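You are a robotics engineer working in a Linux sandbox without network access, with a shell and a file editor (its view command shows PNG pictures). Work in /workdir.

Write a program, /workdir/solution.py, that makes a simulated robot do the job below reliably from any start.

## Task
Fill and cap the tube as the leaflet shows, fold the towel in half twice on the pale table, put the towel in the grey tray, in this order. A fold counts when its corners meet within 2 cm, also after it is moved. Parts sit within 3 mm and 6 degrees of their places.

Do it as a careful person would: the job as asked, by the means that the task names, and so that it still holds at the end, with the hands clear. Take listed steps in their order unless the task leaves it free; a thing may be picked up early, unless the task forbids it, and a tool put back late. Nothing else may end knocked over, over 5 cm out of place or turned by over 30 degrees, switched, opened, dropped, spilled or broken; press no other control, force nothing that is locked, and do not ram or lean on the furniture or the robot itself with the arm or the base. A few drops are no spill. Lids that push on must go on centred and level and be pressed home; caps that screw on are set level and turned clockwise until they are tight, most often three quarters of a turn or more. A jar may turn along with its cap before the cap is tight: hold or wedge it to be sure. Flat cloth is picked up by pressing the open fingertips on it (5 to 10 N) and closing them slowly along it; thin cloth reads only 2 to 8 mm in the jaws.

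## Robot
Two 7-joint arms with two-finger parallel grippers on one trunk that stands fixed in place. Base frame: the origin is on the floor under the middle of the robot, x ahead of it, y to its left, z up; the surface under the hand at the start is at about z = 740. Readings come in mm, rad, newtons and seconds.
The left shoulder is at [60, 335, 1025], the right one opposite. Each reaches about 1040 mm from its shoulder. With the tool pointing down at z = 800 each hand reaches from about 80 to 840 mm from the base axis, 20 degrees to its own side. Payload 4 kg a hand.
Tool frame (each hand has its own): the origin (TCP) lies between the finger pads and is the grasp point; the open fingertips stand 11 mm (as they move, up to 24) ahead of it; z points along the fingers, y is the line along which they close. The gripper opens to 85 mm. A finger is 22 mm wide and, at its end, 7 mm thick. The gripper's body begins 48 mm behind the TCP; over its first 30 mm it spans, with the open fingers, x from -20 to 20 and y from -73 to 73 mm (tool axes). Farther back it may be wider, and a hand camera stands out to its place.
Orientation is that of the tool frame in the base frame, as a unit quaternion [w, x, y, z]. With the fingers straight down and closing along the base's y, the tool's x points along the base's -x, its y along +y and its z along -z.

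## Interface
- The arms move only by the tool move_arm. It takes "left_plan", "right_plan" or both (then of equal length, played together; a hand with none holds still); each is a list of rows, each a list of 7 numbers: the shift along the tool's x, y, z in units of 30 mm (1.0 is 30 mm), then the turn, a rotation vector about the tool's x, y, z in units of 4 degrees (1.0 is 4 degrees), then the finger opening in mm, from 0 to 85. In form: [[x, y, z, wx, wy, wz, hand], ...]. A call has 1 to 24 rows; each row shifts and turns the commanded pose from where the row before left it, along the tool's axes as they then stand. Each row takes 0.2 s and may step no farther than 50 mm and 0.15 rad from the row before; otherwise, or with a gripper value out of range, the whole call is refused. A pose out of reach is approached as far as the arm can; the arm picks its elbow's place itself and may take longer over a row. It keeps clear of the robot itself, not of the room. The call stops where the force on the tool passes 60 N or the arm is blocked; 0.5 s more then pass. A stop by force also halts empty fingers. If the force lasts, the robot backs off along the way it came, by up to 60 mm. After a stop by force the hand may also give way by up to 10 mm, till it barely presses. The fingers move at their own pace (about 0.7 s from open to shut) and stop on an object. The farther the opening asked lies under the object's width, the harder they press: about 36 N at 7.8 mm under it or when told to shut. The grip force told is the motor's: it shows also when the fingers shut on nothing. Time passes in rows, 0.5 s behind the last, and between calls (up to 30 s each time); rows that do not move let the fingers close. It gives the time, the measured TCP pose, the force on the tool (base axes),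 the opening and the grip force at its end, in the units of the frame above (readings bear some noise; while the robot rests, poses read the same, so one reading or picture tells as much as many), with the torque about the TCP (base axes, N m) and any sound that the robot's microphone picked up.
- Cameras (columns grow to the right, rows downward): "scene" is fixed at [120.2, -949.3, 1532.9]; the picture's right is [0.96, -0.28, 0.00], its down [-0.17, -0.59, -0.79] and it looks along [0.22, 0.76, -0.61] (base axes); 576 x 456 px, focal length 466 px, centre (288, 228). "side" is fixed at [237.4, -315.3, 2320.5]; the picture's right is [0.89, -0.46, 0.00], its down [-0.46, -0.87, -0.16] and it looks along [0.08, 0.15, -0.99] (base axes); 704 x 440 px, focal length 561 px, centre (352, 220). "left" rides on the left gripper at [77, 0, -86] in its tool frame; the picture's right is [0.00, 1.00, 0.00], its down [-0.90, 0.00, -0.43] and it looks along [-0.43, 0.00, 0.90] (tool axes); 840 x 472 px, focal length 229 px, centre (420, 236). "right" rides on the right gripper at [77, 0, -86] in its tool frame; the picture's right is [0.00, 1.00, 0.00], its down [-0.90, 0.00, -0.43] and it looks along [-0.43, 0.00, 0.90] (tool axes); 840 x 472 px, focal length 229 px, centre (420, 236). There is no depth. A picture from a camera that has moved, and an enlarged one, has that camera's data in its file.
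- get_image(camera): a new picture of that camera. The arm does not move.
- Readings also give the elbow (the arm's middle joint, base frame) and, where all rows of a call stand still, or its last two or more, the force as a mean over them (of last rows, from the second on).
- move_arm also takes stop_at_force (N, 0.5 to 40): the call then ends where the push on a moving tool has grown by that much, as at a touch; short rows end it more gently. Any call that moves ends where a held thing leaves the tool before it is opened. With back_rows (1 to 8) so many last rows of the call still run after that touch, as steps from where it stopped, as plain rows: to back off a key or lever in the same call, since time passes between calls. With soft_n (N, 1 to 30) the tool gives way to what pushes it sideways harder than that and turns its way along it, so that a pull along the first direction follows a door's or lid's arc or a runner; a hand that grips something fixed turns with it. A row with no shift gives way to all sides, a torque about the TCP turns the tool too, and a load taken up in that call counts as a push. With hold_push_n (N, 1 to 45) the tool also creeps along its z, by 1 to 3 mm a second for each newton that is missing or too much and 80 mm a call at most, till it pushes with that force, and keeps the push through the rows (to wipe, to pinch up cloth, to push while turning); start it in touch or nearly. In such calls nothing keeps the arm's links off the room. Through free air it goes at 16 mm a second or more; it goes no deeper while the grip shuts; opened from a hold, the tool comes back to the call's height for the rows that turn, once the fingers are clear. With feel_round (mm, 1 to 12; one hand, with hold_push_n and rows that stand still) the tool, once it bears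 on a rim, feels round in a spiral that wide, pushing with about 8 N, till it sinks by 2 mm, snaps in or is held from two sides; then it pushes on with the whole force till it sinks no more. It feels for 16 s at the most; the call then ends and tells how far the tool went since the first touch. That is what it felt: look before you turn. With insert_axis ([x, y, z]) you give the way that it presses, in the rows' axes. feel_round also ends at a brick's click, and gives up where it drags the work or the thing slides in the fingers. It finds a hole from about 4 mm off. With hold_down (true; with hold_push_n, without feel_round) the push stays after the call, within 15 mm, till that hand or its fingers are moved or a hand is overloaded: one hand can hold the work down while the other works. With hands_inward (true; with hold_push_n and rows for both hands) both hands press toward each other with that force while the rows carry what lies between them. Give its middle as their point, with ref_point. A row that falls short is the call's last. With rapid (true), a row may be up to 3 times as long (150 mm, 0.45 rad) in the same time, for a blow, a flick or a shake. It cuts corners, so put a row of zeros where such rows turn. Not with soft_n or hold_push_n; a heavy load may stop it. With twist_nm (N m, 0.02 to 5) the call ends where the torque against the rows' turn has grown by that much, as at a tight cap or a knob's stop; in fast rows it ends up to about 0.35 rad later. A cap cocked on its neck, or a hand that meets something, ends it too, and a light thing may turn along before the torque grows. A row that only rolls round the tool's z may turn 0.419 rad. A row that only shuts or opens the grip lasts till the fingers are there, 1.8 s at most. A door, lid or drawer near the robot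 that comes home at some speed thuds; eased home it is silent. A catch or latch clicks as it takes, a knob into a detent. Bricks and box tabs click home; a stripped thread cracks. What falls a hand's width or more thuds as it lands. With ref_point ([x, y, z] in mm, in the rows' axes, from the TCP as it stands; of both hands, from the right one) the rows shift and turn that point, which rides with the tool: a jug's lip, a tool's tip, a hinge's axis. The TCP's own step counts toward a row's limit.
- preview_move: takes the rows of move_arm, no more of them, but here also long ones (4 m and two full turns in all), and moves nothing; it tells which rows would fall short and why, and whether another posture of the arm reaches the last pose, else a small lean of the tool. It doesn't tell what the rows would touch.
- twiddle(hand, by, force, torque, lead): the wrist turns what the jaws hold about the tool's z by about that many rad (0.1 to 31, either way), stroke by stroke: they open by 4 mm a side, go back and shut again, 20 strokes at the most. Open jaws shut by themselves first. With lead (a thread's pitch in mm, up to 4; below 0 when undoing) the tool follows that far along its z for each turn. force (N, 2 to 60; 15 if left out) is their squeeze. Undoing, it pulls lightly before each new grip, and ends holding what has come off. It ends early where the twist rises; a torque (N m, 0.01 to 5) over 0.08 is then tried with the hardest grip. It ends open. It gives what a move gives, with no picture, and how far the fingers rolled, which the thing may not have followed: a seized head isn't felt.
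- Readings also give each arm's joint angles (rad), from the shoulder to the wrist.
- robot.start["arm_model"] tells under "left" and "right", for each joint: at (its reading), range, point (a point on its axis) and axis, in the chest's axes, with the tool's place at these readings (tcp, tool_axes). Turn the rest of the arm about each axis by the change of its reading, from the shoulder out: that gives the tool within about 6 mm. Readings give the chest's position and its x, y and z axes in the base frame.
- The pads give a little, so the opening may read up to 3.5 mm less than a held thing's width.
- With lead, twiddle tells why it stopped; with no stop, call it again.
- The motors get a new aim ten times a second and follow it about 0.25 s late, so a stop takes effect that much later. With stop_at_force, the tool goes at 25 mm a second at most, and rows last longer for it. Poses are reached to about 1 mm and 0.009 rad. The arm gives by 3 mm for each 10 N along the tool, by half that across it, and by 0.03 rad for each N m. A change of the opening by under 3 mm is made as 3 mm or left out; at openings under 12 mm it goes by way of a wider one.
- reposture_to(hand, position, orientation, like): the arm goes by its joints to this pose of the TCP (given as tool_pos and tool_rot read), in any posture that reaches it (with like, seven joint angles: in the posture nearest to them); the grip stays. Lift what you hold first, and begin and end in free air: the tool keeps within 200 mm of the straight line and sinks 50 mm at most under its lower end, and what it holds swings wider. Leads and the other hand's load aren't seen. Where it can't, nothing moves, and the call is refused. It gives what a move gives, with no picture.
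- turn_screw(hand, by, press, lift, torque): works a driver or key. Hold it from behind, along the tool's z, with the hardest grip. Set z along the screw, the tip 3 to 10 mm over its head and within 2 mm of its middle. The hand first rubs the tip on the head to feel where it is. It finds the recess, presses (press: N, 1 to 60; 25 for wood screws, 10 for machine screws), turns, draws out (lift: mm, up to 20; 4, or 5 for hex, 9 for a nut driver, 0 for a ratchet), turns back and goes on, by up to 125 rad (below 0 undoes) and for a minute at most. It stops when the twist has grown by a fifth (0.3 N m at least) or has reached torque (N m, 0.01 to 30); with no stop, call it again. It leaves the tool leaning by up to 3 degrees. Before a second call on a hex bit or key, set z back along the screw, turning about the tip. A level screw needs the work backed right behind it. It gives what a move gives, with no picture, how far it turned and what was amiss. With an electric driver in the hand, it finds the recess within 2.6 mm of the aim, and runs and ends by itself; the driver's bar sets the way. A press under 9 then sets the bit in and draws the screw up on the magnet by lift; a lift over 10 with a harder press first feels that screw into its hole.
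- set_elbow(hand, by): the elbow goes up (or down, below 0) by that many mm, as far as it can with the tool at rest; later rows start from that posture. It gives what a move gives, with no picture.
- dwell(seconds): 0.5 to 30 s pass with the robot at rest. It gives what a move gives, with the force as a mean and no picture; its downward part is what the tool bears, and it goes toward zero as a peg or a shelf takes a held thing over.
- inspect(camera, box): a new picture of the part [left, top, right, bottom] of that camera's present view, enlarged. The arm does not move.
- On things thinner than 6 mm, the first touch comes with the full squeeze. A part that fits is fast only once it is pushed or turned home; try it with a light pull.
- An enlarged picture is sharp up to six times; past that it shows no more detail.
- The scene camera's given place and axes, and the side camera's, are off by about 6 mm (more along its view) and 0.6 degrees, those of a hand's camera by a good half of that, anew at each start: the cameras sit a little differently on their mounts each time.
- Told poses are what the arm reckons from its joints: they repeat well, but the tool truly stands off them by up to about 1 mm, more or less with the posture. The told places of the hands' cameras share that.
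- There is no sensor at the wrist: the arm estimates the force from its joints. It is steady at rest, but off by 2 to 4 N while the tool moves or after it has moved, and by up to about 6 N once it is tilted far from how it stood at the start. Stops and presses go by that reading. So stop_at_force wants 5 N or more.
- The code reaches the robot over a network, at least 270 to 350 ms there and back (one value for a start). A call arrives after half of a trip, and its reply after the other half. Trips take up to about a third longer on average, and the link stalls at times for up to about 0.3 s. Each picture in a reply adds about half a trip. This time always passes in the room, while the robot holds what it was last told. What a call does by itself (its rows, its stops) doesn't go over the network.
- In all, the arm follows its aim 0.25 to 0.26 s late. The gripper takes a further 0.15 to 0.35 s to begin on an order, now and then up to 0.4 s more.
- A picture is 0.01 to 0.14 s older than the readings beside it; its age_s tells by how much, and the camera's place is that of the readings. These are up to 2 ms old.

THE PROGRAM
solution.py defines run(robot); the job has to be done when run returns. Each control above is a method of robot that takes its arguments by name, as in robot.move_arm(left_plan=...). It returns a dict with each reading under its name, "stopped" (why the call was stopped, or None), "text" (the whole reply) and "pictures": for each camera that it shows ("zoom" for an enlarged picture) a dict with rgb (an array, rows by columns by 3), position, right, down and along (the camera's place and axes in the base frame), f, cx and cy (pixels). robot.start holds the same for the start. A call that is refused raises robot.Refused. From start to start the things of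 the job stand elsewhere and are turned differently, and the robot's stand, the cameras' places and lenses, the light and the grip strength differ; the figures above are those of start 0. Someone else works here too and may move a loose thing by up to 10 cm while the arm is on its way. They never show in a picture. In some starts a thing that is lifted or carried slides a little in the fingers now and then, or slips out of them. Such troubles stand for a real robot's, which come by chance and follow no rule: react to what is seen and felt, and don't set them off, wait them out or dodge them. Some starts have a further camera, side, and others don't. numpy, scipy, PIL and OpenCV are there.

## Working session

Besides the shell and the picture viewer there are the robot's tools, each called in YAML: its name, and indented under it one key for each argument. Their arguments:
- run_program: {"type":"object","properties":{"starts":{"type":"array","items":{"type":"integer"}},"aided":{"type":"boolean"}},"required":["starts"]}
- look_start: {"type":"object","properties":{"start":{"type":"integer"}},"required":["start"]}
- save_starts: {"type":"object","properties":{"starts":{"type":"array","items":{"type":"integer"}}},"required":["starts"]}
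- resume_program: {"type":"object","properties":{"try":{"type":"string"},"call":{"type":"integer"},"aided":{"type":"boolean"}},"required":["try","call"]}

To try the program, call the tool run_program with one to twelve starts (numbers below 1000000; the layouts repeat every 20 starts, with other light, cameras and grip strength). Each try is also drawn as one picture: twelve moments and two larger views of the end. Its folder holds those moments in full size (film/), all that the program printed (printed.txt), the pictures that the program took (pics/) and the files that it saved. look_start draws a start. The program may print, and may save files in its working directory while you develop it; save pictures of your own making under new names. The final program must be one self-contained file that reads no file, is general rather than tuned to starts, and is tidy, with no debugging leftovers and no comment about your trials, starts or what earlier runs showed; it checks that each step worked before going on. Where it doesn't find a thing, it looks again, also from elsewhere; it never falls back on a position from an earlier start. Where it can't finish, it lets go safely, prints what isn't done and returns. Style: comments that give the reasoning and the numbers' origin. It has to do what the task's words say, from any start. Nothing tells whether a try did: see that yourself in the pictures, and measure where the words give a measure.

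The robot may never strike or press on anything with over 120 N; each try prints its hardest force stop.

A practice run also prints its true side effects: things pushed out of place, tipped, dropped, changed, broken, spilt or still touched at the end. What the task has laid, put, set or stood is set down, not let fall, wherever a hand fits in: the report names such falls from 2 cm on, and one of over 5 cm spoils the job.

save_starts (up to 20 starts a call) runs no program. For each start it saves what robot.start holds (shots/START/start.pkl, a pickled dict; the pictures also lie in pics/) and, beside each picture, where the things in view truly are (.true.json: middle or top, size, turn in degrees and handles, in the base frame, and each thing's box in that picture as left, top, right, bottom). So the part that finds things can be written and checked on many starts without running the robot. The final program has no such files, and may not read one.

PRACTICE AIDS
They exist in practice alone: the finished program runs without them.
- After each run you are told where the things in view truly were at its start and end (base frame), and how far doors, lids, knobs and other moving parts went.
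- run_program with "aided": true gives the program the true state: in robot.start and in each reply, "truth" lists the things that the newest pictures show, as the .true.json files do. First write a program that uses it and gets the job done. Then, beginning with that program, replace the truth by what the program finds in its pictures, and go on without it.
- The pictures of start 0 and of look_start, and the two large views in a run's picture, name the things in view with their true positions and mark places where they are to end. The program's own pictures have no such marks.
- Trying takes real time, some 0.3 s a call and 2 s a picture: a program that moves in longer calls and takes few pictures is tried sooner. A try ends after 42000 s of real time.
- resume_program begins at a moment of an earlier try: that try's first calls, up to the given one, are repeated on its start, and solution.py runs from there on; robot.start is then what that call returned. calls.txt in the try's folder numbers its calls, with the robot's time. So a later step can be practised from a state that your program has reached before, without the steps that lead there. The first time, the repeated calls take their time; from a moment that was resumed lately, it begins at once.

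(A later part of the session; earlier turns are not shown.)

```bash
cd /workdir && cat src/g_towel.py
```

```text
# ---------------------------------------------------------------- folding the towel

LONG, SHORT = 452.0, 276.0  # the towel's sides
PACKET = 222.0, 137.0  # its sides when it is folded twice
LAYER = 5.0  # how much higher each layer of cloth lies
LEFT, AHEAD = np.array([0.0, 1.0]), np.array([1.0, 0.0])
INSET = 15.0  # from the side edge to the middle of a finger that pinches a corner
BITE = 35.0  # how much cloth a pinch draws up between the pads
ONE_LAYER = 5.45  # the most that a pinch of one layer reads
THIN = 3.45  # under that, the hem is not bent double between the pads, and may slip out
PARKED = (400, 310, 1070)  # the left hand waits over the board
MEET = 19.5  # corners are to meet within 20 mm; their distance reads about 1 mm too long, give or take 1
TIME_LIMIT, ONE_ROUND = 2400, 450  # seconds for the whole job, and for spreading and folding once


class Amiss(Failed):
    """The towel does not lie or hang as the next step needs it."""


def tips_at(xy, height, yaw, lean=(0, 0)):
    """The pose that has the shut fingertips, where the cloth leaves them, so high over the table."""
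    pose = Pose(at(xy, TABLE + height), yaw, lean)
    return pose.but(by=-finger_reach(4) * pose.axes[:, 2])


def eased(hand, xy, height, yaw):
    """The same, leaning ahead or back where the arm would be cramped or overstretched."""
    poses = [tips_at(xy, height, yaw, (lean, 0)) for lean in range(-24, 25, 6)]
    return min(poses, key=lambda pose: strain(hand, pose) + length(pose.lean) / 30)


def nearest_yaw(yaw, near):
    return yaw + 180 * round((near - yaw) / 180)


class TowelJob:
    def __init__(self, arms, board, tube):
        self.arms, self.board, self.tube = arms, board, tube
        self.tray = self.leaflet = None
        # The far left corner of the room for folding. The hand is 146 mm wide, and the tube's cap 82.
        self.far, self.left = None, min(board.corners[:, 1].min() - 15, tube.foot[1] - 125, 130)
        self.limit = None  # how far out the towel may lie, for the leaflet's sake
        self.doubled = False  # whether its layers lie edge on edge, so that a tip holds several corners
        self.lead = None  # where a corner was left lying
        self.gap = None  # between the corners, as last measured

    # -- looking

    def hover(self, hand, spot, z, yaw):
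        """Takes a hand over a spot and looks."""
        here = self.arms.pose(hand)
        self.go({hand: [here.but(z=max(here.p[2], min(z, 960))), Pose(at(spot, z), yaw)]})
        self.arms.raise_elbow(hand)
        return self.arms.look(hand)

    def locate_tray(self, yaw):
        for spot in ([self.tray.centre] if self.tray else []) + [(430, -470), (430, -370), (430, -570)]:
            view = self.hover("right", spot, 1070, yaw)
            tray = find_tray(view)
            if tray and length(tray.centre - spot) > 60:
                view = self.hover("right", tray.centre, 1070, yaw)
                tray = find_tray(view)
            if tray:
                self.tray = tray
                return view
        raise Failed("the tray was not found")

    def survey(self):
        """Finds the tray, and by it how the right camera sits, then the room for folding."""
        self.park_left(90)
        sightings = [(self.locate_tray(yaw), np.c_[self.tray.corners, [TRAY_RIM] * 4]) for yaw in (-20, -200, -110)]
        self.arms.mount["right"] = camera_mount(sightings)
        self.tray = find_tray(sightings[-1][0]) or self.tray
        note('mount', self.arms.mount["right"], self.tray.centre, self.tray.half, heading(self.tray.axes[0]))
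        for spot in ((470, -160), (540, -130), (400, -200)):
            view = self.hover("right", spot, 1080, -90)
            self.leaflet = rising_line(view, view.blue, 530, 800, 0.04)
            if self.leaflet:
                break
        else:
            raise Failed("the leaflet behind the towel was not found")
        foot, normal = self.leaflet
        self.limit = min(585, *((foot @ normal - y * normal[1]) / normal[0] - 50 for y in (self.left, self.left - 280)))
        self.far = min(555, self.limit)  # the left hand has to reach the folded towel's right edge
        note('lane', self.far, self.left, foot, normal)

    def overlook(self, z, next_yaw):
        """The towel's outline from above, with the left hand out of the way."""
        self.park_left(next_yaw)
        for spot in ((self.far - 110, self.left - 170), self.tray.centre, (380, self.left - 30)):
            outline = Outline(self.hover("right", spot, 1060, -90), z)
            if outline.area > 4000:  # a sixth of the folded towel
                middle = outline.points.mean(axis=0)
                if middle[1] < spot[1] - 150:  # there the fingers hide it
                    outline = Outline(self.hover("right", (spot[0], middle[1]), 1060, -90), z)
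                return outline
        raise Failed("the towel was not found")

    def clearance(self, pose):
        """Between the hand, its fingers open, and the leaflet, tube, tray's rim and board."""
        points = pose.to_base(HAND_SHAPE)
        z = points[:, 2]
        foot, normal = self.leaflet
        return min(0.85 * ((foot - points[:, :2]) @ normal + 0.6 * (z - TABLE)).min(),  # it leans back by 31 degrees
                   np.maximum(np.linalg.norm(points[:, :2] - self.tube.foot[:2], axis=1) - Cap.RADIUS, z - 960).min() - 10,
                   np.maximum(abs(self.tray.distance(points) + 4) - 8, z - TRAY_RIM).min(),
                   np.maximum(self.board.distance(points), z - BOARD - 4).min() + 10)

    # -- moving

    def go(self, ways, step=45.0):
        if not self.arms.move(ways, step):
            note('@SHORT', self.arms.now["stopped"])
            raise Amiss(self.arms.now["stopped"] or "a pose was out of reach")

    def both(self, way, step=45.0):
        """Takes the hands through a list of pairs of poses."""
        self.go(dict(zip(HANDS, map(list, zip(*way)))), step)

    def span(self):
        return length(np.subtract(*(self.arms.pose(hand).to_base([0, 0, finger_reach(4)]) for hand in HANDS)))

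    def rest(self):
        """Lets what hangs from the hands stop swinging."""
        self.arms.now = self.arms.robot.dwell(seconds=1.5)

    def park_left(self, yaw):
        """The arms part first, then the left hand rises over the tube."""
        left, right = (self.arms.pose(hand) for hand in HANDS)
        aside = right.but(p=(right.p[0], min(right.p[1], self.left - 220)), z=max(right.p[2], 880))
        if length(left.p - PARKED) > 20:
            out = left.but(p=(left.p[0], max(left.p[1], self.left - 30)), z=max(left.p[2], 880), lean=(0, 0))
            self.go({"left": out, "right": aside})
            self.arms.raise_elbow("left")
            self.go({"left": [out.but(z=max(left.p[2], 1040)), Pose(PARKED, yaw)]})
            self.arms.raise_elbow("left")
        elif right.p[1] > PARKED[1] - 250:  # there the right hand could not rise past the left one
            self.go({"right": aside})

    def reach_over(self, grips, opening):
        """The hands come to stand over their grips. For a grip with both, the right arm reaches
        across in front of the left wrist, with a few cm to spare if its elbow stands plumb. The
        left hand passes over the tube and comes down before that."""
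        overs = {hand: grip.but(z=860) for hand, grip in grips.items()}
        if len(overs) == 2 and self.arms.pose("left").p[1] > self.left + 30:
            self.reach_over({"right": overs["right"].but(p=np.minimum(overs["right"].p[:2], (self.far, self.left - 200)))}, opening)
            if self.arms.elbow_aside("right") > 20:
                self.arms.plumb_arm("right")
        for hand, over in sorted(overs.items()):
            self.arms.opening[hand] = opening
            here = self.arms.pose(hand)
            way = [here.but(z=max(here.p[2], 860))]
            if here.p[1] > self.left + 30:
                way += [over.but(p=(over.p[0], max(over.p[1], self.left - 20)), z=max(here.p[2] - 30, 860)),
                        over.but(p=(over.p[0], max(over.p[1], self.left - 90)))]
            self.go({hand: [*way, over]})

    def pinch(self, grips, opening, layers=1, push=6, least=1.2):
        """Presses the open fingertips on the cloth, closes them slowly along it and lifts a
        little. True if each hand then holds more than `least` mm of cloth."""
        touch = finger_reach(opening) - finger_reach(4) + 3 * layers + 1
        self.arms.opening.update({hand: opening for hand in grips})
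        self.go({hand: grip.but(by=(0, 0, touch + 25)) for hand, grip in grips.items()}, 30)
        self.arms.move({hand: grip.but(by=(0, 0, touch)) for hand, grip in grips.items()}, 13, stop_at_force=15)
        steps = [*np.arange(opening, 11, -12), 0]
        for _ in range(3):  # the call may end before the fingers are shut
            self.arms.fingers(list(grips), steps, hold_push_n=push)
            widest = max(grips, key=self.arms.width)
            if self.arms.width(widest) < 13 or self.arms.now[widest + "_gripper_force"] > 15:
                break
            steps = [step for step in steps if step < self.arms.width(widest) - 3]
        for hand in grips:  # cloth gives way under a first squeeze, which may then stay at 10 N
            for _ in range(3):
                if self.arms.now[hand + "_gripper_force"] > min(22, 0.8 * self.arms.strength) or self.arms.width(hand) < 1.2:
                    break
                self.arms.fingers([hand], [self.arms.width(hand) + 4, 0])
        note('@pinched', *grips)
        self.arms.move({hand: self.arms.pose(hand).but(by=(0, 0, 35)) for hand in grips}, 20)
        if layers > 1: note('@lifted', *grips)
        return all(self.arms.width(hand) > least for hand in grips)

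    def let_go(self, hands, opening=40):
        self.arms.fingers(hands, [opening])
        self.go({hand: self.arms.pose(hand).but(by=(0, 0, 80)) for hand in hands}, 25)

    def put_back(self, hands, opening=60):
        """Lowers what these hands still hold to the table, lets go and rises."""
        holding = [hand for hand in hands if self.arms.opening[hand] == 0 and self.arms.width(hand) > 1.2]
        if holding:
            self.arms.move({hand: self.arms.pose(hand).but(z=TABLE + 50) for hand in holding}, 25, stop_at_force=15)
        self.arms.fingers(hands, [opening])
        self.arms.move({hand: self.arms.pose(hand).but(z=max(self.arms.pose(hand).p[2], 880)) for hand in hands})

    # -- taking hold

    def tip_grip(self, tip, near_yaw):
        """The right hand's fingers come down on either side of a tip and gather it between them.
        On a doubled towel they both stand on the top layer instead, and close along a hem: across
        the weave the cloth would shear and not rise."""
        if self.doubled:
            spots = [(tip.p + 45 * along + 25 * side * left_of(along), heading(along) + 90, 0) for along, side in zip(tip.edges, (1, -1))]
        else:
            spots = [(tip.p + depth * tip.inward, heading(tip.inward) + askew, (abs(askew) + depth) / 10)
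                     for depth in (25, 35, 45) for askew in (0, -15, 15, -30, 30)]
        grips = [(tips_at(spot, 0, yaw), cost + abs(yaw - near_yaw) / 90)
                 for spot, way, cost in spots for yaw in way + 180 * np.arange(-3, 3) if -290 <= yaw <= -5]
        able = [(pose, cost + strain("right", pose) + max(0, 25 - self.clearance(pose)) / 5) for pose, cost in grips
                if self.clearance(pose) > 6 and strain("right", pose) < 3]
        return min(able, key=lambda pair: pair[1], default=[None])[0]

    def take_tip(self, outline):
        """The right hand takes the tip that is most likely to be a corner. Returns the wrist's
        yaw against the way in which the cloth leaves the tip."""
        if self.lead is None:  # a corner juts out farthest from a heap
            tips = sorted(outline.tips, key=lambda tip: -length(tip.p - outline.points.mean(axis=0)))
        else:
            tips = sorted(outline.tips, key=lambda tip: length(tip.p - self.lead) - 60 * tip.clean)
        self.lead = None
        for tip in [tip for tip in tips if self.tip_grip(tip, -70)][:3]:
            grip = self.tip_grip(tip, -70)
            opening, push = (34 if self.doubled else 70), 6
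            for left_over in (3, 2, 1, 0):
                self.reach_over({"right": grip}, opening)
                expected, tip = tip, Outline(self.arms.look("right"), CLOTH + 4, tip.p).tip_near(tip.p, 40)
                grip = tip and self.tip_grip(tip, grip.yaw)
                note('tip', tip, opening)
                if not grip:
                    break
                if length(tip.p - expected.p) > 20:
                    continue
                # The wider the fingers start and the harder they push, the more layers they draw up.
                if not self.pinch({"right": grip}, opening, push=push):
                    opening, push = min(opening + 11, 70), min(push + 2, 10)
                elif self.doubled and left_over and self.arms.width("right") > ONE_LAYER + 0.2:
                    self.put_back(["right"], opening)
                    opening, push = max(opening - 6, 22), max(push - 1, 4)
                else:
                    return grip.yaw - heading(tip.inward)
        # With no tip free, any place will do to get the towel out into the open.
        grip = tips_at(outline.points.mean(axis=0), 0, -90)
        if self.clearance(grip) > 6:
            self.reach_over({"right": grip}, 70)
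            if self.pinch({"right": grip}, 70):
                return 0
        raise Amiss("the towel could not be taken up")

    @staticmethod
    def hem_grip(hand, tip, edge, near_yaw, bite=BITE):
        """Next to a corner, one finger stands 10 mm outside the given edge, the other on the
        cloth. Far from its shoulder the hand leans along the edge."""
        along = tip.edges[edge]
        point = tip.p + INSET * along + (bite - 22.5) * left_of(along) * (-1 if edge else 1)
        grips = [tips_at(point, 0, nearest_yaw(heading(along), near_yaw), lean * along) for lean in (0, 6, 12, 18)]
        return min(grips, key=lambda grip: strain(hand, grip) + length(grip.lean) / 12)

    def take_corners(self, corners):
        """corners gives each hand a tip, the edge to pinch it by and about the wrist's yaw. True
        if the hands then hold corners: a fold may look like one, but reads thicker in the jaws."""
        whole_hem = len(corners) == 2  # that is sure to end in corners, and folding needs a firm hold on them
        thin = THIN if whole_hem else 1.2
        for bite, least in ((BITE, thin), (BITE + 5, thin), (BITE + 9, 1.2)):
            self.reach_over({hand: self.hem_grip(hand, *corner) for hand, corner in corners.items()}, 45)
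            for hand, (tip, edge, yaw) in corners.items():
                seen = Outline(self.arms.look(hand), CLOTH, tip.p).tip_near(tip.p, 40)
                note('@corner', hand, seen)
                if seen is None or abs(seen.angle - 90) > 30:
< truncated lines 269-374 >
...rray([-70, -28, -110, 20, -152, 110]) + twist) % 360 - 360 if -295 < yaw < -15]
        for yaw in [*yaws, yaws[0]]:
            outline = self.lay_tail(yaw)
            end = outline.points[np.argmax(outline.points[:, 1])]
            self.doubled = end[1] - self.arms.pose("right").p[1] < 160  # from a single corner it would be 250
            note('tailend', end, end[1] - self.arms.pose("right").p[1])
            if self.doubled:
                self.lead = np.array([x, self.left - 400])
                self.park_left(150)
                self.go({"right": [tips_at(self.lead, 440, yaw), tips_at((x, self.left - 110), 200, yaw), tips_at((x + 50, self.left - 100), 45, yaw)]}, 30)
                return
            side = self.take_side_corner(outline)
            if side and self.lay_sheet(side, self.stretch_hem(side)):
                self.lead = np.array([x, self.left + 60])
                return
            tip = outline.tip_near(end, 30)
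            if yaw in yaws[2:] and side is None and tip and tip.clean:
                break
        self.lead = end
        self.park_left(150)
        self.go({"right": [tips_at((x + 30, self.left - 330), 180, yaw), tips_at((x + 90, self.left - 330), 45, yaw)]}, 30)

    def spread(self):
        """From any heap to both hands on the corners of a short hem."""
        hem = None
        while self.arms.now["time_s"] < TIME_LIMIT:
            try:
                outline = self.overlook(CLOTH + 4, 170)
                note('@heap', self.doubled, self.lead, *outline.tips)
                hem = not hem and not self.doubled and self.short_hem(outline)  # one that failed is not tried again
                if not hem:
                    self.lay_out(self.take_tip(outline))
                elif self.take_corners(hem):
                    return
            except (Amiss, ValueError) as trouble:  # the latter from a picture with nothing to measure
                print(f"Spreading the towel anew: {trouble}.")
                note('@amiss', trouble)
            self.put_back(HANDS)
        raise Failed("the time ran out")

    # -- folding

    def lower_hem(self, middle, across):
        """The middle and direction of a hem that lies about there, or None unless it lies flat."""
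        tips = []
        for hand, side in zip(HANDS, (1, -1)):
            spot = middle + side * SHORT / 2 * across
            tips.append(Outline(self.arms.look(hand), CLOTH, spot).tip_near(spot, 70))
        note('@landed', *tips)
        if not all(tip and tip.clean for tip in tips) or abs(length(tips[0].p - tips[1].p) - SHORT) > 12:
            return None
        return (tips[0].p + tips[1].p) / 2, unit(tips[0].p - tips[1].p)

    def first_fold(self):
        """Lifts the held hem till the towel hangs free, lays half of it out from the lower hem
        on, away from the robot, and brings the held hem back onto that. Returns how far the top
        layer's right edge ends inside the lower one's."""
        half, free, span = LONG / 2, LONG - BITE + 5, max(self.span(), 240)  # free is what hangs from the fingertips
        aim = np.array([self.far - half - 5, self.left - 150]), LEFT

        def poses(hem, back, height, lean=0, shift=0):
            middle, across = hem
            return [tips_at(middle - back * left_of(across) + (side * span / 2 + shift) * across, height,
                            heading(across) % 360 + turned, lean * AHEAD) for side, turned in ((1, 0), (-1, -360))]

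        # The hands swing round to stand side by side while the towel comes off the table.
        left, right = (self.arms.pose(hand).p[:2] for hand in HANDS)
        start, way = (left + right) / 2, heading(left - right) % 360
        self.both([poses((start + share * (aim[0] + 80 * AHEAD - start), toward(way + share * (90 - way))), 0, 80 + 300 * share)
                   for share in np.linspace(0, 1, 6)], 30)
        for _ in range(2):
            self.both([poses(aim, 80, 380), poses(aim, -30, free + 16, -6)], 25)
            self.rest()
            note('@hanging')
            # A hem that comes straight down tucks itself under. So it glides in, and is dragged a little.
            self.both([poses(aim, 0, free, -6), poses(aim, 60, free - 18, -6), poses(aim, half + 30, half - 28)], 22)
            hem = self.lower_hem(*aim)
            if hem:
                break
        else:
            self.both([poses(aim, 110, 150)], 25)  # away from the leaflet
            raise Amiss("the lower hem did not land flat")
        # Cloth hangs straight down, so it is laid on a slope of 45 degrees. How high that way
        # runs decides where the fold forms; after that a pull only slides the whole towel.
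        # In the second fold the inner layers will stand out by about 15 mm in all (pi times a
        # layer), and a shift of half that now shares it between the two sides.
        shift = 7.5
        self.both([poses(hem, half - 8, half - 31, 0, shift / 4), poses(hem, 93, 73, 0, 0.8 * shift)], 15)
        hem = self.lower_hem(*hem) or hem
        self.both([poses(hem, 57, 35, 0, shift), poses(hem, 35, 17, 0, shift)], 15)
        note('@down')
        # The pinched hem is bent back on itself and may stay so. Half open, the fingers brush it flat.
        self.doubled = True
        self.arms.fingers(HANDS, [30])
        note('@opened')
        self.both([poses(hem, 10, 17, -6, shift), poses(hem, -18, 17, -8, shift)], 10)
        self.let_go(HANDS, 45)
        note('@FOLD1')
        top, _, outer = self.check_corners(hem[0] - SHORT / 2 * hem[1], (-left_of(hem[1]), hem[1]), CLOTH, 6, -270)
        return (top - outer) @ hem[1]

    def check_corners(self, spot, ways, lowest, stack, yaw):
        """Measures the corners that lie on one another at a spot, the lowest at that height and
        the top one so much above it. Their hems show to a camera a little outside them."""
        inward = np.sum(ways, axis=0)
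        view = self.hover("right", spot - 25 * inward + CAMERA[0] * toward(yaw), 860, yaw)
        close = self.arms.enlarge("right", view, [at(spot, lowest), at(spot + 45 * inward, lowest + stack)], 24)
        corners = stacked_corners(close, spot, ways, lowest + stack, lowest + stack / 4)
        self.gap, self.lead = max(length(a - b) for a in corners for b in corners), spot
        note('@gap', self.gap, *corners)
        if self.gap > MEET and self.arms.now["time_s"] < TIME_LIMIT - ONE_ROUND:
            raise Amiss(f"the corners lie {self.gap:.0f} mm apart")
        return corners

    def folded(self, outline, size):
        """The corners of an outline that is a smooth rectangle of this size; otherwise the fold has failed."""
        rough = outline.corners
        self.lead = rough[1]  # there the hems end, should it have to be undone
        corners = [outline.corner_at(rough[i], unit(rough[i - 1] - rough[i]), unit(rough[i - 3] - rough[i])) for i in range(4)]
        if any(corner is None for corner in corners):
            raise Amiss("the folded towel has no straight edges")
        sides = np.linalg.norm(corners - np.roll(corners, -1, 0), axis=1)
        fill = outline.area / np.prod(2 * Box(outline.points).half)
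        note('corners', *corners, 'sides', sides, 'box', 2 * Box(outline.points).half, 'fill', 100 * fill, 'creases', outline.creases(20))
        if abs(sides - [*size, *size]).max() > 17 or fill < 0.89 or outline.creases(20) > 450:
            raise Amiss("the towel does not lie folded edge on edge")
        return np.array(corners)

    def edge_seen(self, edge, inward, midway=False):
        """The near and far end of an edge, each from the hand that is over it, or None. At the near
        end two corners make a step in the outline; the edge is the outer one's, or midway between."""
        ahead = unit(edge[1] - edge[0])
        inward = inward * left_of(ahead)
        outlines = [Outline(self.arms.look(hand), CLOTH + 3, spot) for hand, spot in zip(HANDS, edge)]
        seen = [outline.corner_at(spot, side * ahead, inward) for outline, spot, side in zip(outlines, edge, (1, -1))]
        note('@edge', *seen)
        if any(corner is None for corner in seen):
            return None
        if midway:
            step = outlines[0].points[np.linalg.norm(outlines[0].points - seen[0], axis=1) < 35]
            corners = [step[np.argmin(step @ way)] for way in (ahead + inward / 3, inward + ahead / 3)]
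            seen[0] = seen[0] + ((np.mean(corners, axis=0) - seen[0]) @ inward) * inward
            note('step', seen[0])
        return np.array(seen)

    def second_fold(self, set_back):
        """Takes both ends of the right edge over to the left one."""
        # The finger drags the top layer over the lower one. With more than 32 mm of it in the pinch,
        # that layer would be the taut one in the bend, and would stand out afterwards.
        bite = np.clip(set_back + 32, 43, 50)
        note('bite', float(set_back), float(bite))
        opening, inset = bite + 10, INSET + 3
        free, half = SHORT - bite + 3, SHORT / 2 - 12  # the bend takes up 24 mm

        def poses(edge, back, height, lean=0):
            ahead, span = unit(edge[1] - edge[0]), length(held[1] - held[0]) - 2 * inset - 3
            return [tips_at(edge[0] + along * ahead - back * left_of(ahead), height, heading(ahead) + turned, lean * left_of(ahead))
                    for along, turned in ((inset, 0), (inset + span, -180))]

        for _ in range(3):
            corners = self.folded(self.overlook(CLOTH + 2, 30), (225, 281))
            held, lying = corners[[2, 3]], corners[[1, 0]]  # near, far
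            with suppress(Amiss):  # a move that falls short has done the fold no harm yet
                # The lean puts one finger on the table and the other on two layers.
                self.reach_over(dict(zip(HANDS, poses(held, opening / 2 - bite, 0, 6))), opening)
                held = self.edge_seen(held, 1)
                if held is not None and self.pinch(dict(zip(HANDS, poses(held, opening / 2 - bite, 0, 6))), opening, 2, 8, least=3.6):
                    break
            self.put_back(HANDS)
        else:
            raise Amiss("both layers of the edge could not be taken")
        self.both([poses(held, -48, 45), poses(held, half - free + 5, free - half + 3)], 15)
        # When they are let go, the outer layer springs 36 mm ahead and the inner one 45. The way
        # ends with a slight pull, which draws the outer layer tight round the inner one.
        for way in (((half + 5, free - half), (98, 70)), ((69, 42), (39, 32))):
            seen = self.edge_seen(lying, -1, midway=True)
            lying = lying if seen is None else seen
            self.both([poses(lying, *point) for point in way], 15)
        note('@down')
        self.let_go(HANDS, 70)
        note('@FOLD2')

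    def check_packet(self, outline, lowest):
        """The corners of the towel when it lies folded twice; otherwise a fold has failed."""
        corners = self.folded(outline, PACKET)
        along = unit(corners[0] - corners[1])
        self.check_corners(corners[1], (along, -left_of(along)), lowest, 21, -45)
        return corners

    def take_packet(self, aside):
        """Takes all four layers by the end with the corners, which keeps those together, and lifts
        the packet till it hangs. Returns how far it hangs down."""
        opening, bite = 84, 66
        for _ in range(3):
            corners = self.check_packet(self.overlook(CLOTH + 3 * LAYER, 180), CLOTH)
            end, other = corners[[1, 2]].mean(axis=0), corners[[0, 3]].mean(axis=0)
            inward, free = unit(other - end), length(other - end) - bite + 10
            # The lean keeps the outer finger on the table, where it gets under the lowest layer.
            grip = tips_at(end + (bite - opening / 2) * inward + aside * left_of(inward), 0, heading(inward) - 90, 13 * inward)
            self.reach_over({"right": grip}, opening)
            seen = Outline(self.arms.look("right"), CLOTH + 2 * LAYER, end).corner_at(corners[1], inward, -left_of(inward))
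            note('@seen', seen)
            if seen is not None and length(seen - corners[1]) < 15 and self.pinch({"right": grip}, opening, 4, 10, least=9):
                self.go({"right": [tips_at(end + 110 * inward, 100, grip.yaw), tips_at(end + 150 * inward, free + 60, grip.yaw)]}, 22)
                return free
            self.put_back(["right"], 75)
        raise Amiss("not all layers of the folded towel could be taken")

    def put_in_tray(self):
        """Lays the packet along the tray, toward the robot."""
        grip_aside, floor = 15, 4
        free = self.take_packet(grip_aside)

        def pose(along, height, lean=0, aside=grip_aside):  # along the tray from where the lower end is to lie
            ahead = self.tray.axes[0]
            return tips_at(self.tray.centre + (PACKET[0] / 2 - 5 - along) * ahead + aside * left_of(ahead), floor + height,
                           heading(ahead) - 90, lean * ahead)

        self.go({"right": pose(110, free + 90)}, 22)
        note('@hanging')
        self.tray = find_tray(self.arms.look("right")) or self.tray
        note('tray', self.tray.centre, self.tray.half, heading(self.tray.axes[0]))
        self.go({"right": [pose(20, free + 60), pose(-35, free + 32)]}, 25)
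        self.rest()
        self.go({"right": [pose(-30, free), pose(25, free - 20), pose(free - 30, 55), pose(free, 16, 6)]}, 15)
        note('@down')
        self.arms.fingers(["right"], [25, 35, 45, 55])  # slowly, or the top layer would flip back
        self.let_go(["right"], 75)
        note('@MOVED laid')
        # The pinch may leave a ridge in the top layer. The fingertips brush it out toward the hem.
        self.arms.opening["right"] = 20
        self.go({"right": [pose(along, height, aside=35) for along, height in ((115, 70), (115, 26), (212, 26), (212, 100))]}, 16)
        self.arms.opening["right"] = 85
        note('@TRAY')
        view = self.hover("right", self.tray.centre, 1000, -90)
        self.tray = find_tray(view) or self.tray
        corners = self.check_packet(Outline(view, CLOTH + floor + 3 * LAYER), CLOTH + floor)
        note('inside', self.tray.distance(corners))
        if self.tray.distance(corners).max() > -8:  # the rim is 8 mm wide
            raise Amiss("the towel does not lie inside the tray")
        self.go({"right": self.arms.pose("right").but(by=(40, 0, 140))})

    def run(self):
        """A fold that has gone wrong can't be put right where it lies, so the towel is spread anew."""
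        self.survey()
        while True:
            self.spread()
            self.lead = None
            try:
                self.second_fold(self.first_fold())
                self.put_in_tray()
                return
            except (Amiss, ValueError) as trouble:
                print(f"Folding the towel anew: {trouble}.")
                note('@AMISS', trouble)
                self.put_back(HANDS)
```

```bash
cd /workdir && sed -n 262,378p src/g_towel.py
```

```text
        thin = THIN if whole_hem else 1.2
        for bite, least in ((BITE, thin), (BITE + 5, thin), (BITE + 9, 1.2)):
            self.reach_over({hand: self.hem_grip(hand, *corner) for hand, corner in corners.items()}, 45)
            for hand, (tip, edge, yaw) in corners.items():
                seen = Outline(self.arms.look(hand), CLOTH, tip.p).tip_near(tip.p, 40)
                note('@corner', hand, seen)
                if seen is None or abs(seen.angle - 90) > 30:
                    return False
                corners[hand] = seen, edge, yaw
            grips = {hand: self.hem_grip(hand, *corner, bite) for hand, corner in corners.items()}
            if min(map(self.clearance, grips.values())) < 3:
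                return False
            self.pinch(grips, 45)
            if not whole_hem and self.arms.width("left") > ONE_LAYER:
                break
            corners = {hand: corner for hand, corner in corners.items() if not least < self.arms.width(hand) < ONE_LAYER}
            if not corners:
                return True
            self.put_back(list(corners), 45)
        return False

    # -- spreading

    def lay_tail(self, yaw):
        """Hangs the towel from the right hand and lays its lower half out as a tail to the left.
        Returns the outline."""
        x, y = self.far - 150, self.left - 50
        self.park_left(150)
        here = self.arms.pose("right")
        self.go({"right": [here.but(z=max(here.p[2], 950)), Pose([x, y - 60, 1290], yaw, (20, 15)), Pose([x, y, 1310], yaw, (20, 20))]}, 35)
        self.rest()
        self.go({"right": [Pose([x, y - 90, 1260], yaw, (15, 12)), Pose([x, y - 380, 1020], yaw)]}, 35)
        return Outline(self.hover("left", (x, y - 70), 1030, 150))

    def take_side_corner(self, outline):
        """A corner beside the tail with one edge leading to the right hand is the end of the long
        hem. The left hand takes it. Returns which way along x the cloth lay from it, 0 if it
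        proved to be a fold, and None if there was no such corner."""
        right = self.arms.pose("right")
        ends = [(length(right.p[:2] - tip.p), angle_between(tip.edges[edge], right.p[:2] - tip.p), tip, edge)
                for tip in outline.tips for edge in (0, 1) if tip.clean and tip.p[1] > right.p[1] + 70]
        note('@tail', right.yaw, *[f for e in ends if e[1] < 60 for f in (e[2], 'd%d a%d e%d' % (e[0], e[1], e[3]))])
        for distance, askew, tip, edge in sorted(ends, key=lambda end: abs(end[0] - 220) + 2 * abs(end[2].angle - 90) + end[1] / 9):
            grip = self.hem_grip("left", tip, edge, 90)
            if 130 < distance < 266 and askew < 28 and strain("left", grip) < 2 and self.clearance(grip) > 6:
                self.go({"right": right.but(by=(0, -60, -45))}, 25)  # makes room without a pull on the hem
                if self.take_corners({"left": (tip, edge, 90)}):
                    return -1 if edge else 1
                self.put_back(["left"])
                return 0
        return None

    def stretch_hem(self, side):
        """Lifts the long hem between the hands and draws it out. Returns their distance, or None
        if that is not the hem's."""
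        left, right = (self.arms.pose(hand) for hand in HANDS)
        x, y = self.far - 150, self.left - 40
        # First the rest of the towel is lifted off the hem, and its wing turned toward the left.
        yaw = np.clip(right.yaw - 90 * side, -290, -10)
        self.both([(left.but(by=(-15, 25, 70)), eased("right", (x + 50 * side, left.p[1] - 210), 360, (right.yaw + yaw) / 2)),
                   (eased("left", (x, y), 340, 90), eased("right", (x, y - 330), 340, yaw))], 35)
        note('@lifted', *HANDS)
        self.arms.move({"right": eased("right", (x, y - 450), 340, yaw)}, 10, stop_at_force=6)
        span = self.span()
        note('@taut', span, self.arms.now['right_force'])
        return span - 15 if span < 435 else None

    def lay_sheet(self, side, span):
        """Lays the towel out by its long hem so that it trails on the side where it lay when the
        left hand took it; the other way that corner would roll over. The short hem hangs straight
        under the left hand. True if it has landed flat, and then the hands have let go."""
        free, yaw = SHORT - BITE + 5, self.arms.pose("right").yaw
        landing = np.array([self.limit - SHORT / 2 - 5 + side * SHORT / 2, self.left - 40])

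        def poses(along, height):  # the right hand is over the tray
            spot = landing - side * along * AHEAD
            return eased("left", spot, height, 90), eased("right", spot - span * LEFT, max(height, 65), yaw)

        if span:
            self.both([poses(80, 340), poses(-25, free + 25)], 30)
            self.rest()
            note('@hanging')
            self.both([poses(0, free), poses(60, free - 18), poses(free - 75, 110)], 25)
            corner = Outline(self.arms.look("left"), CLOTH, landing).tip_near(landing + INSET * LEFT, 60)
            note('@sheet', side, landing, corner)
            if corner and corner.clean:
                self.both([poses(free - 15, 45), poses(free + 10, 24)], 20)
                self.let_go(HANDS, 50)
                return True
        span = 330
        self.both([poses(free - 100, 130)], 30)
        self.put_back(["left"])
        return False

    @staticmethod
    def short_hem(outline):
        """What take_corners needs for the short hem at the towel's left end, or None. A pleat in it
        does no harm, as the hands will draw it out."""
        ends = [tip for tip in outline.tips if abs(tip.angle - 90) < 30 and tip.inward[1] < 0]
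        for far in ends:
            for near in ends:
                along = unit(near.p - far.p)
                if SHORT - 70 < far.p[0] - near.p[0] < SHORT + 15 and min(along @ far.edges[0], -along @ near.edges[1]) > 0.75:
                    return {"left": (near, 1, 180), "right": (far, 0, -180)}
        return None

    def lay_out(self, twist):
        """From a tip in the right hand to a sheet on the table. Failing that, the towel is put
        down so that its lowest point, which has to be a corner, can be taken next."""
        x = self.far - 150
        # The hems land on top of the tail if the cloth leaves the fingers about the way they
        # travel. A turn to either side brings out one neighbouring corner or the other.
        yaws = [yaw for yaw in (np.array([-70, -28, -110, 20, -152, 110]) + twist) % 360 - 360 if -295 < yaw < -15]
        for yaw in [*yaws, yaws[0]]:
            outline = self.lay_tail(yaw)
            end = outline.points[np.argmax(outline.points[:, 1])]
            self.doubled = end[1] - self.arms.pose("right").p[1] < 160  # from a single corner it would be 250
```

```bash
cd /workdir && cat src/a_geom.py src/d_arms.py src/h_run.py src/zdev.py dev/fake.py
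```

```text
"""Fills and caps the shuttle tube, folds the towel twice and lays it in the tray.

Lengths are in mm and angles in degrees, in the base frame unless said otherwise.
"""
from contextlib import suppress
from functools import cached_property

import cv2
import numpy as np
from scipy import ndimage
from scipy.optimize import least_squares
from scipy.spatial.transform import Rotation

HANDS = ("left", "right")
UP = np.array([0.0, 0.0, 1.0])
DOWN = np.diag([-1.0, 1.0, -1.0])  # tool axes with the fingers down, closing along y
TABLE = 740.0


class Failed(Exception):
    """A step that could not be done, even when tried again."""


class Dropped(Exception):
    """What a hand carried has left it."""


# ---------------------------------------------------------------- geometry

def length(v):
    return float(np.linalg.norm(v))


def unit(v):
    return np.asarray(v, float) / max(length(v), 1e-9)


def heading(v):
    return float(np.degrees(np.arctan2(v[1], v[0])))


def toward(angle):
    return np.array([np.cos(np.radians(angle)), np.sin(np.radians(angle))])


def at(xy, z):
    return np.array([xy[0], xy[1], z], float)


def turn(vector):
    """The matrix of a rotation vector given in degrees."""
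    return Rotation.from_rotvec(np.radians(vector)).as_matrix()


def angle_between(a, b):
    return float(np.degrees(np.arccos(np.clip(unit(a) @ unit(b), -1, 1))))


def swing(a, b):
    """The least rotation that takes direction a to direction b."""
    return turn(unit(np.cross(a, b)) * angle_between(a, b))


class Pose:
    """A tool pose. yaw turns the down-pointing hand about the vertical and is not wrapped,
    as the wrist has end stops. lean is level, and tells where the fingers point and how far."""

    def __init__(self, p, yaw, lean=(0, 0)):
        self.p, self.yaw, self.lean = np.array(p, float), float(yaw), np.array(lean, float)

    @classmethod
    def of(cls, p, axes, near_yaw):
        lean = unit(axes[:2, 2]) * angle_between(axes[:, 2], -UP)
        yaw = heading(-(swing(axes[:, 2], -UP) @ axes)[:, 0])
        return cls(p, yaw + 360 * round((near_yaw - yaw) / 360), lean)

    @cached_property
    def axes(self):
        return turn([self.lean[1], -self.lean[0], 0]) @ turn([0, 0, self.yaw]) @ DOWN

    def but(self, p=None, z=None, by=(0, 0, 0), yaw=None, lean=None):
        q = self.p.copy()
        if p is not None:
            q[:len(p)] = p
        if z is not None:
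            q[2] = z
        q[:len(by)] += by
        return Pose(q, self.yaw if yaw is None else yaw, self.lean if lean is None else lean)

    def mix(self, other, t):
        return Pose(self.p + t * (other.p - self.p), self.yaw + t * (other.yaw - self.yaw),
                    self.lean + t * (other.lean - self.lean))

    def to_base(self, points):
        return self.p + np.asarray(points) @ self.axes.T

    def to_tool(self, points):
        return (np.asarray(points) - self.p) @ self.axes


def finger_reach(opening):
    """How far the fingertips stand ahead of the TCP. They swing on 57 mm links, from the
    stated 11 mm when open to 24 mm when shut."""
    return 24 - 57 * (0.9956 - np.sqrt(1 - (opening / 114 - 0.094) ** 2))


# ---------------------------------------------------------------- arms

SHOULDER = {"left": np.array([60.0, 335, 1025]), "right": np.array([60.0, -335, 1025])}
WRIST, UPPER_ARM, FOREARM = 309.0, 421.0, 314.0  # from the arm model


# The hand in its own axes, as boxes: half-open fingers, linkage, body and wrist, the camera and
# the block opposite to it.
HAND_BOXES = np.array([[(-11, -36, -20), (11, 36, 20)], [(-20, -73, -85), (20, 73, -20)], [(-42, -42, -200), (42, 42, -85)],
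                       [(-45, -45, -340), (45, 45, -200)], [(60, -22, -125), (112, 22, -82)], [(-56, -18, -115), (-28, 18, -82)]])
HAND_SHAPE = np.vstack([np.stack(np.meshgrid(*np.linspace(*box, 5).T), -1).reshape(-1, 3) for box in HAND_BOXES])


def gap_between(a, b):
    """Between the hands at two poses."""
    def from_boxes(points):
        outside = np.maximum(HAND_BOXES[:, :1] - points, points - HAND_BOXES[:, 1:])
        return np.linalg.norm(np.maximum(outside, 0), axis=-1).min()

    return min(from_boxes(a.to_tool(b.to_base(HAND_SHAPE))), from_boxes(b.to_tool(a.to_base(HAND_SHAPE))))


def arm_at(hand, pose):
    """With the elbow at its highest: the wrist from the shoulder, and the upper arm's slope in rad."""
    wrist = pose.p - WRIST * pose.axes[:, 2] - SHOULDER[hand]
    span = length(wrist)
    lift = np.arccos(np.clip((UPPER_ARM ** 2 + span ** 2 - FOREARM ** 2) / (2 * UPPER_ARM * span), -1, 1))
    return wrist, np.arcsin(wrist[2] / span) + lift


def strain(hand, pose):
    """0 for a pose that the arm takes with ease. It grows as the elbow nears its fold stop (at
    241 mm from shoulder to wrist) or its full stretch, as the wrist nears its stop (at 120
    degrees), and as the upper arm nears the vertical, where the shoulder's joints wind up."""
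    wrist, slope = arm_at(hand, pose)
    elbow = UPPER_ARM * at(np.cos(slope) * unit(wrist[:2]), np.sin(slope))
    span, bend = length(wrist), angle_between(wrist - elbow, pose.axes[:, 2])
    return (max(0, 275 - span) + max(0, span - 690) + max(0, np.degrees(slope) - 85) + 3 * max(0, bend - 108)) / 10


class Arms:
    """The robot, moved by poses instead of rows."""

    def __init__(self, robot):
        self.robot, self.now = robot, robot.start
        self.yaw = {hand: 0.0 for hand in HANDS}
        self.opening = {hand: 85.0 for hand in HANDS}
        self.mount = {hand: np.zeros(6) for hand in HANDS}
        self.strength = 20.0  # the hardest grip so far; the grippers' full force may be as low as this

    def pose(self, hand):
        w, x, y, z = self.now[hand + "_tool_rot"]
        pose = Pose.of(self.now[hand + "_tool_pos"], Rotation.from_quat([x, y, z, w]).as_matrix(), self.yaw[hand])
        self.yaw[hand] = pose.yaw
        return pose

    def width(self, hand):
        return self.now[hand + "_grip_width"]

    def look(self, camera):
        return View(self.robot.get_image(camera=camera)["pictures"][camera], self.mount.get(camera, np.zeros(6)))

    def enlarge(self, hand, view, points, margin):
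        """A closer look at the part of a hand's present view that holds these points."""
        around = np.array(points)[:, None] + margin * np.vstack([view.axes.T[:2], -view.axes.T[:2]])
        pixels = view.pixels(around.reshape(-1, 3))
        size = np.array(view.rgb.shape[1::-1])
        box = [*np.clip(pixels.min(axis=0), 0, size - 40), *np.clip(pixels.max(axis=0), 40, size)]
        return View(self.robot.inspect(camera=hand, box=[int(v) for v in box])["pictures"]["zoom"], self.mount[hand])

    def play(self, rows, **options):
        """Runs rows for one or both hands; True if none was stopped."""
        count = len(next(iter(rows.values())))
        for first in range(0, count, 24):
            plans = {hand + "_plan": plan[first:first + 24] for hand, plan in rows.items()}
            self.now = self.robot.move_arm(**plans, **options)
            for hand in rows:
                self.pose(hand)
                self.strength = max(self.strength, self.now[hand + "_gripper_force"])
            if self.now["stopped"] or "out of reach" in self.now["text"]:
                return False
        return True

    def move(self, ways, step=45.0, **options):
        """Takes each hand in ways through its pose or list of poses, in step with the other,
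        at `step` mm a row at most. True if they got there. Nothing moves if they would meet."""
        ways = {hand: way if isinstance(way, list) else [way] for hand, way in ways.items()}
        last = {hand: self.pose(hand) for hand in HANDS}
        least_gap = min(12, gap_between(*last.values()) - 2)
        rows = {hand: [] for hand in ways}
        for leg in range(max(map(len, ways.values()))):
            legs = {hand: (last[hand], way[min(leg, len(way) - 1)]) for hand, way in ways.items()}
            # A row may turn by 8.6 degrees.
            count = int(max(max(length(b.p - a.p) / step, np.hypot(b.yaw - a.yaw, length(b.lean - a.lean)) / 7.5)
                            for a, b in legs.values())) + 1
            for i in range(1, count + 1):
                for hand, (start, end) in legs.items():
                    a, b = last[hand], start.mix(end, i / count)
                    twist = Rotation.from_matrix(a.axes.T @ b.axes).as_rotvec(degrees=True)
                    rows[hand].append([float(v) for v in (*a.to_tool(b.p) / 30, *twist / 4, self.opening[hand])])
                    last[hand] = b
                if gap_between(*last.values()) < least_gap:
                    note('GAP', last['left'].p, last['left'].yaw, last['right'].p, last['right'].yaw)
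                    return False
        done = self.play(rows, **options)
        if done:
            self.yaw.update({hand: last[hand].yaw for hand in ways})
        return done

    def go(self, hand, way, step=45.0):
        """A move through free air, which has to succeed."""
        if not self.move({hand: way}, step):
            if "left the tool" in (self.now["stopped"] or ""):
                raise Dropped("a part left the hand")
            raise Failed(f"the {hand} hand was stopped on its way")

    def elbow_aside(self, hand):
        """From the upright plane through shoulder and wrist, in which it is out of everything's way.
        A quarter turn of the hand swings it by about 45 mm, and it does not come back by itself."""
        return abs((self.now[hand + "_elbow"] - SHOULDER[hand]) @ unit(np.cross(arm_at(hand, self.pose(hand))[0], UP)))

    def raise_elbow(self, hand):
        """Keeps the elbow off the wall, with the tool at rest. That leaves it up to 50 mm aside."""
        if abs(self.now[hand + "_joint angles"][0]) > 1.8:  # the shoulder has flipped over, which leaves its first joint no room
            self.plumb_arm(hand)
        if self.elbow_aside(hand) > 70:
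            self.now = self.robot.set_elbow(hand=hand, by=200)

    def plumb_arm(self, hand):
        """Takes the elbow right into that plane. The tool, which has to point down, sways meanwhile."""
        pose, side = self.pose(hand), -1 if hand == "left" else 1
        wrist, slope = arm_at(hand, pose)
        bearing, elbow = np.radians(heading(wrist)), self.now[hand + "_joint angles"][3]
        roll = min(np.pi + side * (np.radians(pose.yaw) - bearing), 3)
        like = [side * bearing, np.pi / 2 - slope, 0, elbow, 0, np.pi / 2 + slope - elbow, roll]
        with suppress(self.robot.Refused):
            self.now = self.robot.reposture_to(hand=hand, position=list(self.now[hand + "_tool_pos"]),
                                               orientation=list(self.now[hand + "_tool_rot"]), like=[float(a) for a in like])
        note('PLUMB', hand, np.round(like, 2).tolist(), self.now[hand + "_joint angles"], self.elbow_aside(hand))

    def settle(self, hand, pose):
        """Goes to a pose, then takes out the millimetre or two that a long move leaves."""
        for _ in range(3):
            self.go(hand, pose, 30)
            if length(self.pose(hand).p - pose.p) < 0.6:
                break

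    def fingers(self, hands, openings, **options):
        for hand in hands:
            self.opening[hand] = openings[-1]
        return self.play({hand: [[0.0] * 6 + [float(o)] for o in openings] for hand in hands}, **options)



# ---------------------------------------------------------------- the job

def run(robot):
    arms = Arms(robot)
    tube = TubeJob(arms)
    try:
        tube.run()
    except (Failed, Dropped, ValueError, robot.Refused) as trouble:
        print(f"Not done: filling and capping the tube ({trouble}). The towel comes after that and was left as it lay.")
        return
    towel = TowelJob(arms, tube.board, tube.tube)
    try:
        towel.run()
    except (Failed, ValueError, robot.Refused) as trouble:
        towel.put_back(HANDS)
        print(f"The tube is filled and capped. Not done: folding the towel and laying it in the tray ({trouble}).")
        return
    print(f"The tube is filled and capped. The towel lies folded in the tray, its corners within {towel.gap:.0f} mm.")
    if towel.gap > 20:
        print("Not done: the corners do not meet within 20 mm, and there was no time to fold again.")

# ================= dev wrapper
import pickle, traceback, time
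class Rec:
    def __init__(s, robot):
        s.r=robot; s.start=robot.start; s.log=[]; s.n=0; s.last=robot.start; s.truth=robot.start.get('truth',[]); s.Refused=robot.Refused; s.f=open('log.txt','w'); s.t0=time.time()
    def __getattr__(s,name):
        def call(**kw):
            if s.last["time_s"]>LIMIT[0]: raise SystemError("time limit")
            r=getattr(s.r,name)(**kw); s.n+=1
            if 'time_s' in r: s.last=r
            s.truth=r.get('truth',s.truth)
            s.log.append((name,kw,{k:v for k,v in r.items() if k!='pictures'}))
            for cam,p in (r.get('pictures') or {}).items():
                nm='%03d_%s'%(s.n,cam if cam!='zoom' else kw['camera']+'z'); cv2.imwrite(nm+'.png',p['rgb'][...,::-1])
                pickle.dump(dict({k:v for k,v in p.items() if k!='rgb'},truth=s.truth,state={k:v for k,v in s.last.items() if k not in('pictures','truth','text')}),open(nm+'.pkl','wb'))
            extra=[l for l in r.get('text','').split('\n') if l and not l.startswith(('left_','right_','chest','time_s','left joints','right joints'))] if name in('move_arm','reposture_to','set_elbow') else []
            if extra: print('   #%d'%s.n,' / '.join(e[:170] for e in extra),file=s.f,flush=True)
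            return r
        return call
def fmt(a):
    if isinstance(a,Tip): return '<%d,%d a%d r%d/%d%s>'%(*a.p.round(),a.angle,*a.runs,' C' if a.clean else '')
    if isinstance(a,Part):
        nm,h={'Shuttle':('practice shuttle',42.5),'HeldShuttle':('practice shuttle',42.5),'Tube':('clear tube',89.5),'Cap':('pull cap',13.5)}[type(a).__name__]
        c=a.foot+h*a.axis; T=[t for t in REC.truth if t['name']==nm]; o='%s t%.1f'%(c.round(1),a.tilt)+(' seen%s'%a.shares.round(1) if hasattr(a,'shares') else '')
        if T:
            t=min(T,key=lambda t:length(c-t['centre'])); o+=' ERR %s t%d'%((c-t['centre']).round(1),t['tilt'])
        return o
    if isinstance(a,(np.ndarray,float)): return str(np.round(a,1))
    if isinstance(a,str) and 'time_s' in a: return ''
    return str(a)
def note(*a):
    try: _note(*a)
    except Exception as e: print('noteerr',repr(e),a,file=REC.f,flush=True)
def _note(*a):
    L=REC.last; o='#%d t%.0f '%(REC.n,L['time_s'])+' '.join(map(fmt,a))
    if a[0] in('inserted','end','touch','felt','hooked','drawn','levelled','push','eased','open','LOST','tube down','tube gripped'):
        T=[t for t in REC.truth if t['name']=='clear tube']
        o+=' tcp%s F%s w%s'%(L['left_tool_pos'],L['left_force'],L['left_grip_width'])
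        if T:
            c=np.array(T[0]['centre']); o+=' tube%s t%d'%(c.astype(int),T[0]['tilt'])
            o+=''.join(' %s%s t%d'%(t['name'][:2],(np.array(t['centre'])-[c[0],c[1],0]).astype(int),t['tilt']) for t in REC.truth if t['name'] in(('practice shuttle','pull cap') if a[0] in('inserted','end','LOST') else ('pull cap',)) and (a[0]=='LOST' or length((t['centre']-c)[:2])<30))
    if str(a[0])[0]=='@':
        T=[t for t in REC.truth if t['name']=='towel']
        if T: o+=' | '+' '.join('%d,%d,%d'%(c[0],c[1],c[2]-743) for c in T[0]['own_corners'])
        if T and a[0] in('@FOLD2','@TRAY','@MOVED'):
            c=np.array(T[0]['own_corners']); o+=' MAX %.0f'%max(length((p-q)[:2]) for p in c for q in c)
        if a[0] in('@pinched','@lifted','@down','@opened','@hanging','@SHORT'):
            o+=' | '+' '.join('%s %d,%d,%d w%.1f/%d'%(h[0],*(np.round(L[h+'_tool_pos'])-[0,0,767]),L[h+'_grip_width'],L[h+'_gripper_force']) for h in HANDS if h in [x for x in a if isinstance(x,str)] or a[0] in('@down','@hanging','@SHORT'))
    print(o,file=REC.f,flush=True)
def GATE(tip): return True
DEV=True; LIMIT=[420]
def run(robot):
    global REC
    REC=Rec(robot)
    try: job(REC)
    except Exception as e:
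        print('EXC',repr(e)); traceback.print_exc(file=REC.f)
    finally: pickle.dump(REC.log,open('log.pkl','wb')); REC.f.flush()
def resumed(robot):
    t=robot.start['time_s']; st=STATES[min(STATES,key=lambda k:abs(k-t))]; REC.n=st['n']
    print('STATE',st,file=REC.f); print('resumed at',t,list(STATES),file=REC.f)
    arms=Arms(robot); arms.yaw=dict(st['yaw']); arms.opening=dict(st['opening']); arms.mount={h:np.array(v) for h,v in st['mount'].items()}
    def box(c,half,a): return Box(np.array(c)+np.array(half)*[[1,1],[1,-1],[-1,-1],[-1,1]]@np.array([toward(a),toward(a+90)]))
    class T: foot=np.array(st['tube'])
    j=TowelJob(arms,box(*st['board']),T); j.tray=box(*st['tray']); j.far,j.left=st['far'],st['left']; j.limit=j.far; LIMIT[0]+=t; j.leaflet=np.array(st['leaflet'][0]),unit(st['leaflet'][1])
    note('lane',j.far,j.left)
    return j,st['stage']
def true_corners():
    return np.array([t for t in REC.truth if t['name']=='towel'][0]['own_corners'],float)
"""a kinematic stand-in for the robot with a painted towel: catches Python errors and strained poses"""
import sys,os,numpy as np,cv2
sys.path.insert(0,'/workdir'); import solution as S
from scipy.spatial.transform import Rotation as R
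class Fake:
    class Refused(Exception): pass
    def __init__(s):
        s.P={'left':np.array([400,260,1070.]),'right':np.array([420,-300,1100.])}
        s.R={'left':S.Pose([0,0,0],90).axes,'right':S.Pose([0,0,0],-90).axes}; s.w={'left':85,'right':85}; s.t=0; s.poly=None; s.held=4.4
        s.tray=np.array([420,-480]); s.start=s.reply()
    def reply(s,**k):
        r=dict(time_s=s.t,stopped=None,text='',pictures={},truth=[dict(name='towel',own_corners=[[*p,743] for p in (s.poly if s.poly is not None else np.zeros((4,2)))[:4]])])
        for h in s.P:
            x,y,z,w=R.from_matrix(s.R[h]).as_quat()
            r.update({h+'_tool_pos':list(s.P[h]),h+'_tool_rot':[w,x,y,z],h+'_grip_width':max(s.w[h],s.held),h+'_gripper_force':30,h+'_force':[0,0,0],h+'_joint angles':[0.1]*7,h+'_elbow':S.SHOULDER[h]+[0,0,400]})
        r.update(k); return r
    def move_arm(s,**k):
        for h in s.P:
            rows=k.get(h+'_plan',[]); assert len(rows)<=24; worst=0
            for r in rows:
                assert np.linalg.norm(r[:3])*30<=50 and np.linalg.norm(r[3:6])*4<=8.6*(3 if k.get('rapid') else 1) and 0<=r[6]<=85 or k.get('rapid'),r
                s.P[h]=s.P[h]+s.R[h]@np.array(r[:3])*30; s.R[h]=s.R[h]@R.from_rotvec(np.radians(4*np.array(r[3:6]))).as_matrix(); s.w[h]=r[6]
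                worst=max(worst,S.strain(h,S.Pose.of(s.P[h],s.R[h],0)))
            if worst>2.5: print('STRAIN',h,round(worst,1),s.P[h].round())
        s.t+=1+0.2*len(k.get('left_plan') or k['right_plan']); return s.reply()
    def dwell(s,seconds): s.t+=seconds; return s.reply()
    def pic(s,h):
        Rm=s.R[h]; p=dict(position=s.P[h]+Rm@[77,0,-86],right=Rm@[0,1,0],down=Rm@S.unit([-.9,0,-.43]),along=Rm@S.unit([-.43,0,.9]),f=229,cx=420,cy=236,rgb=np.zeros((472,840,3),np.uint8))
        v=S.View(p); q=v.on_level(np.stack(np.meshgrid(np.arange(840)+.5,np.arange(472)+.5),-1),746)[...,:2]
        im=np.zeros((472,840,3),np.uint8)+np.uint8([220,195,150]); im[(abs(q-s.tray)<[160,105]).all(-1)]=(90,90,95)
        m=np.zeros((2000,2000),np.uint8); cv2.fillPoly(m,[np.int32(np.array(s.poly)+1000)],1); i=np.clip(np.int32(q+1000),0,1999)
        im[m[i[...,1],i[...,0]]>0]=(70,170,155); p['rgb']=im; return p
    def get_image(s,camera): return dict(pictures={camera:s.pic(camera)},text='')
    def inspect(s,camera,box): return dict(pictures={'zoom':s.pic(camera)},text='')
def rect(x0,x1,y0,y1): return np.array([[x1,y1],[x0,y1],[x0,y0],[x1,y0]],float)
def setup(left=40):
    os.makedirs('/tmp/fk',exist_ok=True); os.chdir('/tmp/fk')
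    f=Fake(); r=f
    if hasattr(S,'Rec'): r=S.REC=S.Rec(f); S.REC.f=sys.stdout; S.LIMIT[0]=1e9
    a=S.Arms(r); a.yaw={'left':90,'right':-90}
    class T: foot=np.array([520,left+130,748.])
    j=S.TowelJob(a,S.Box(rect(260,570,left+15,left+205)),T); j.tray=S.Box(rect(260,580,-585,-375)); j.far=555; j.limit=585; j.leaflet=np.array([680.,-110]),np.array([1.,0])
    return f,j
```

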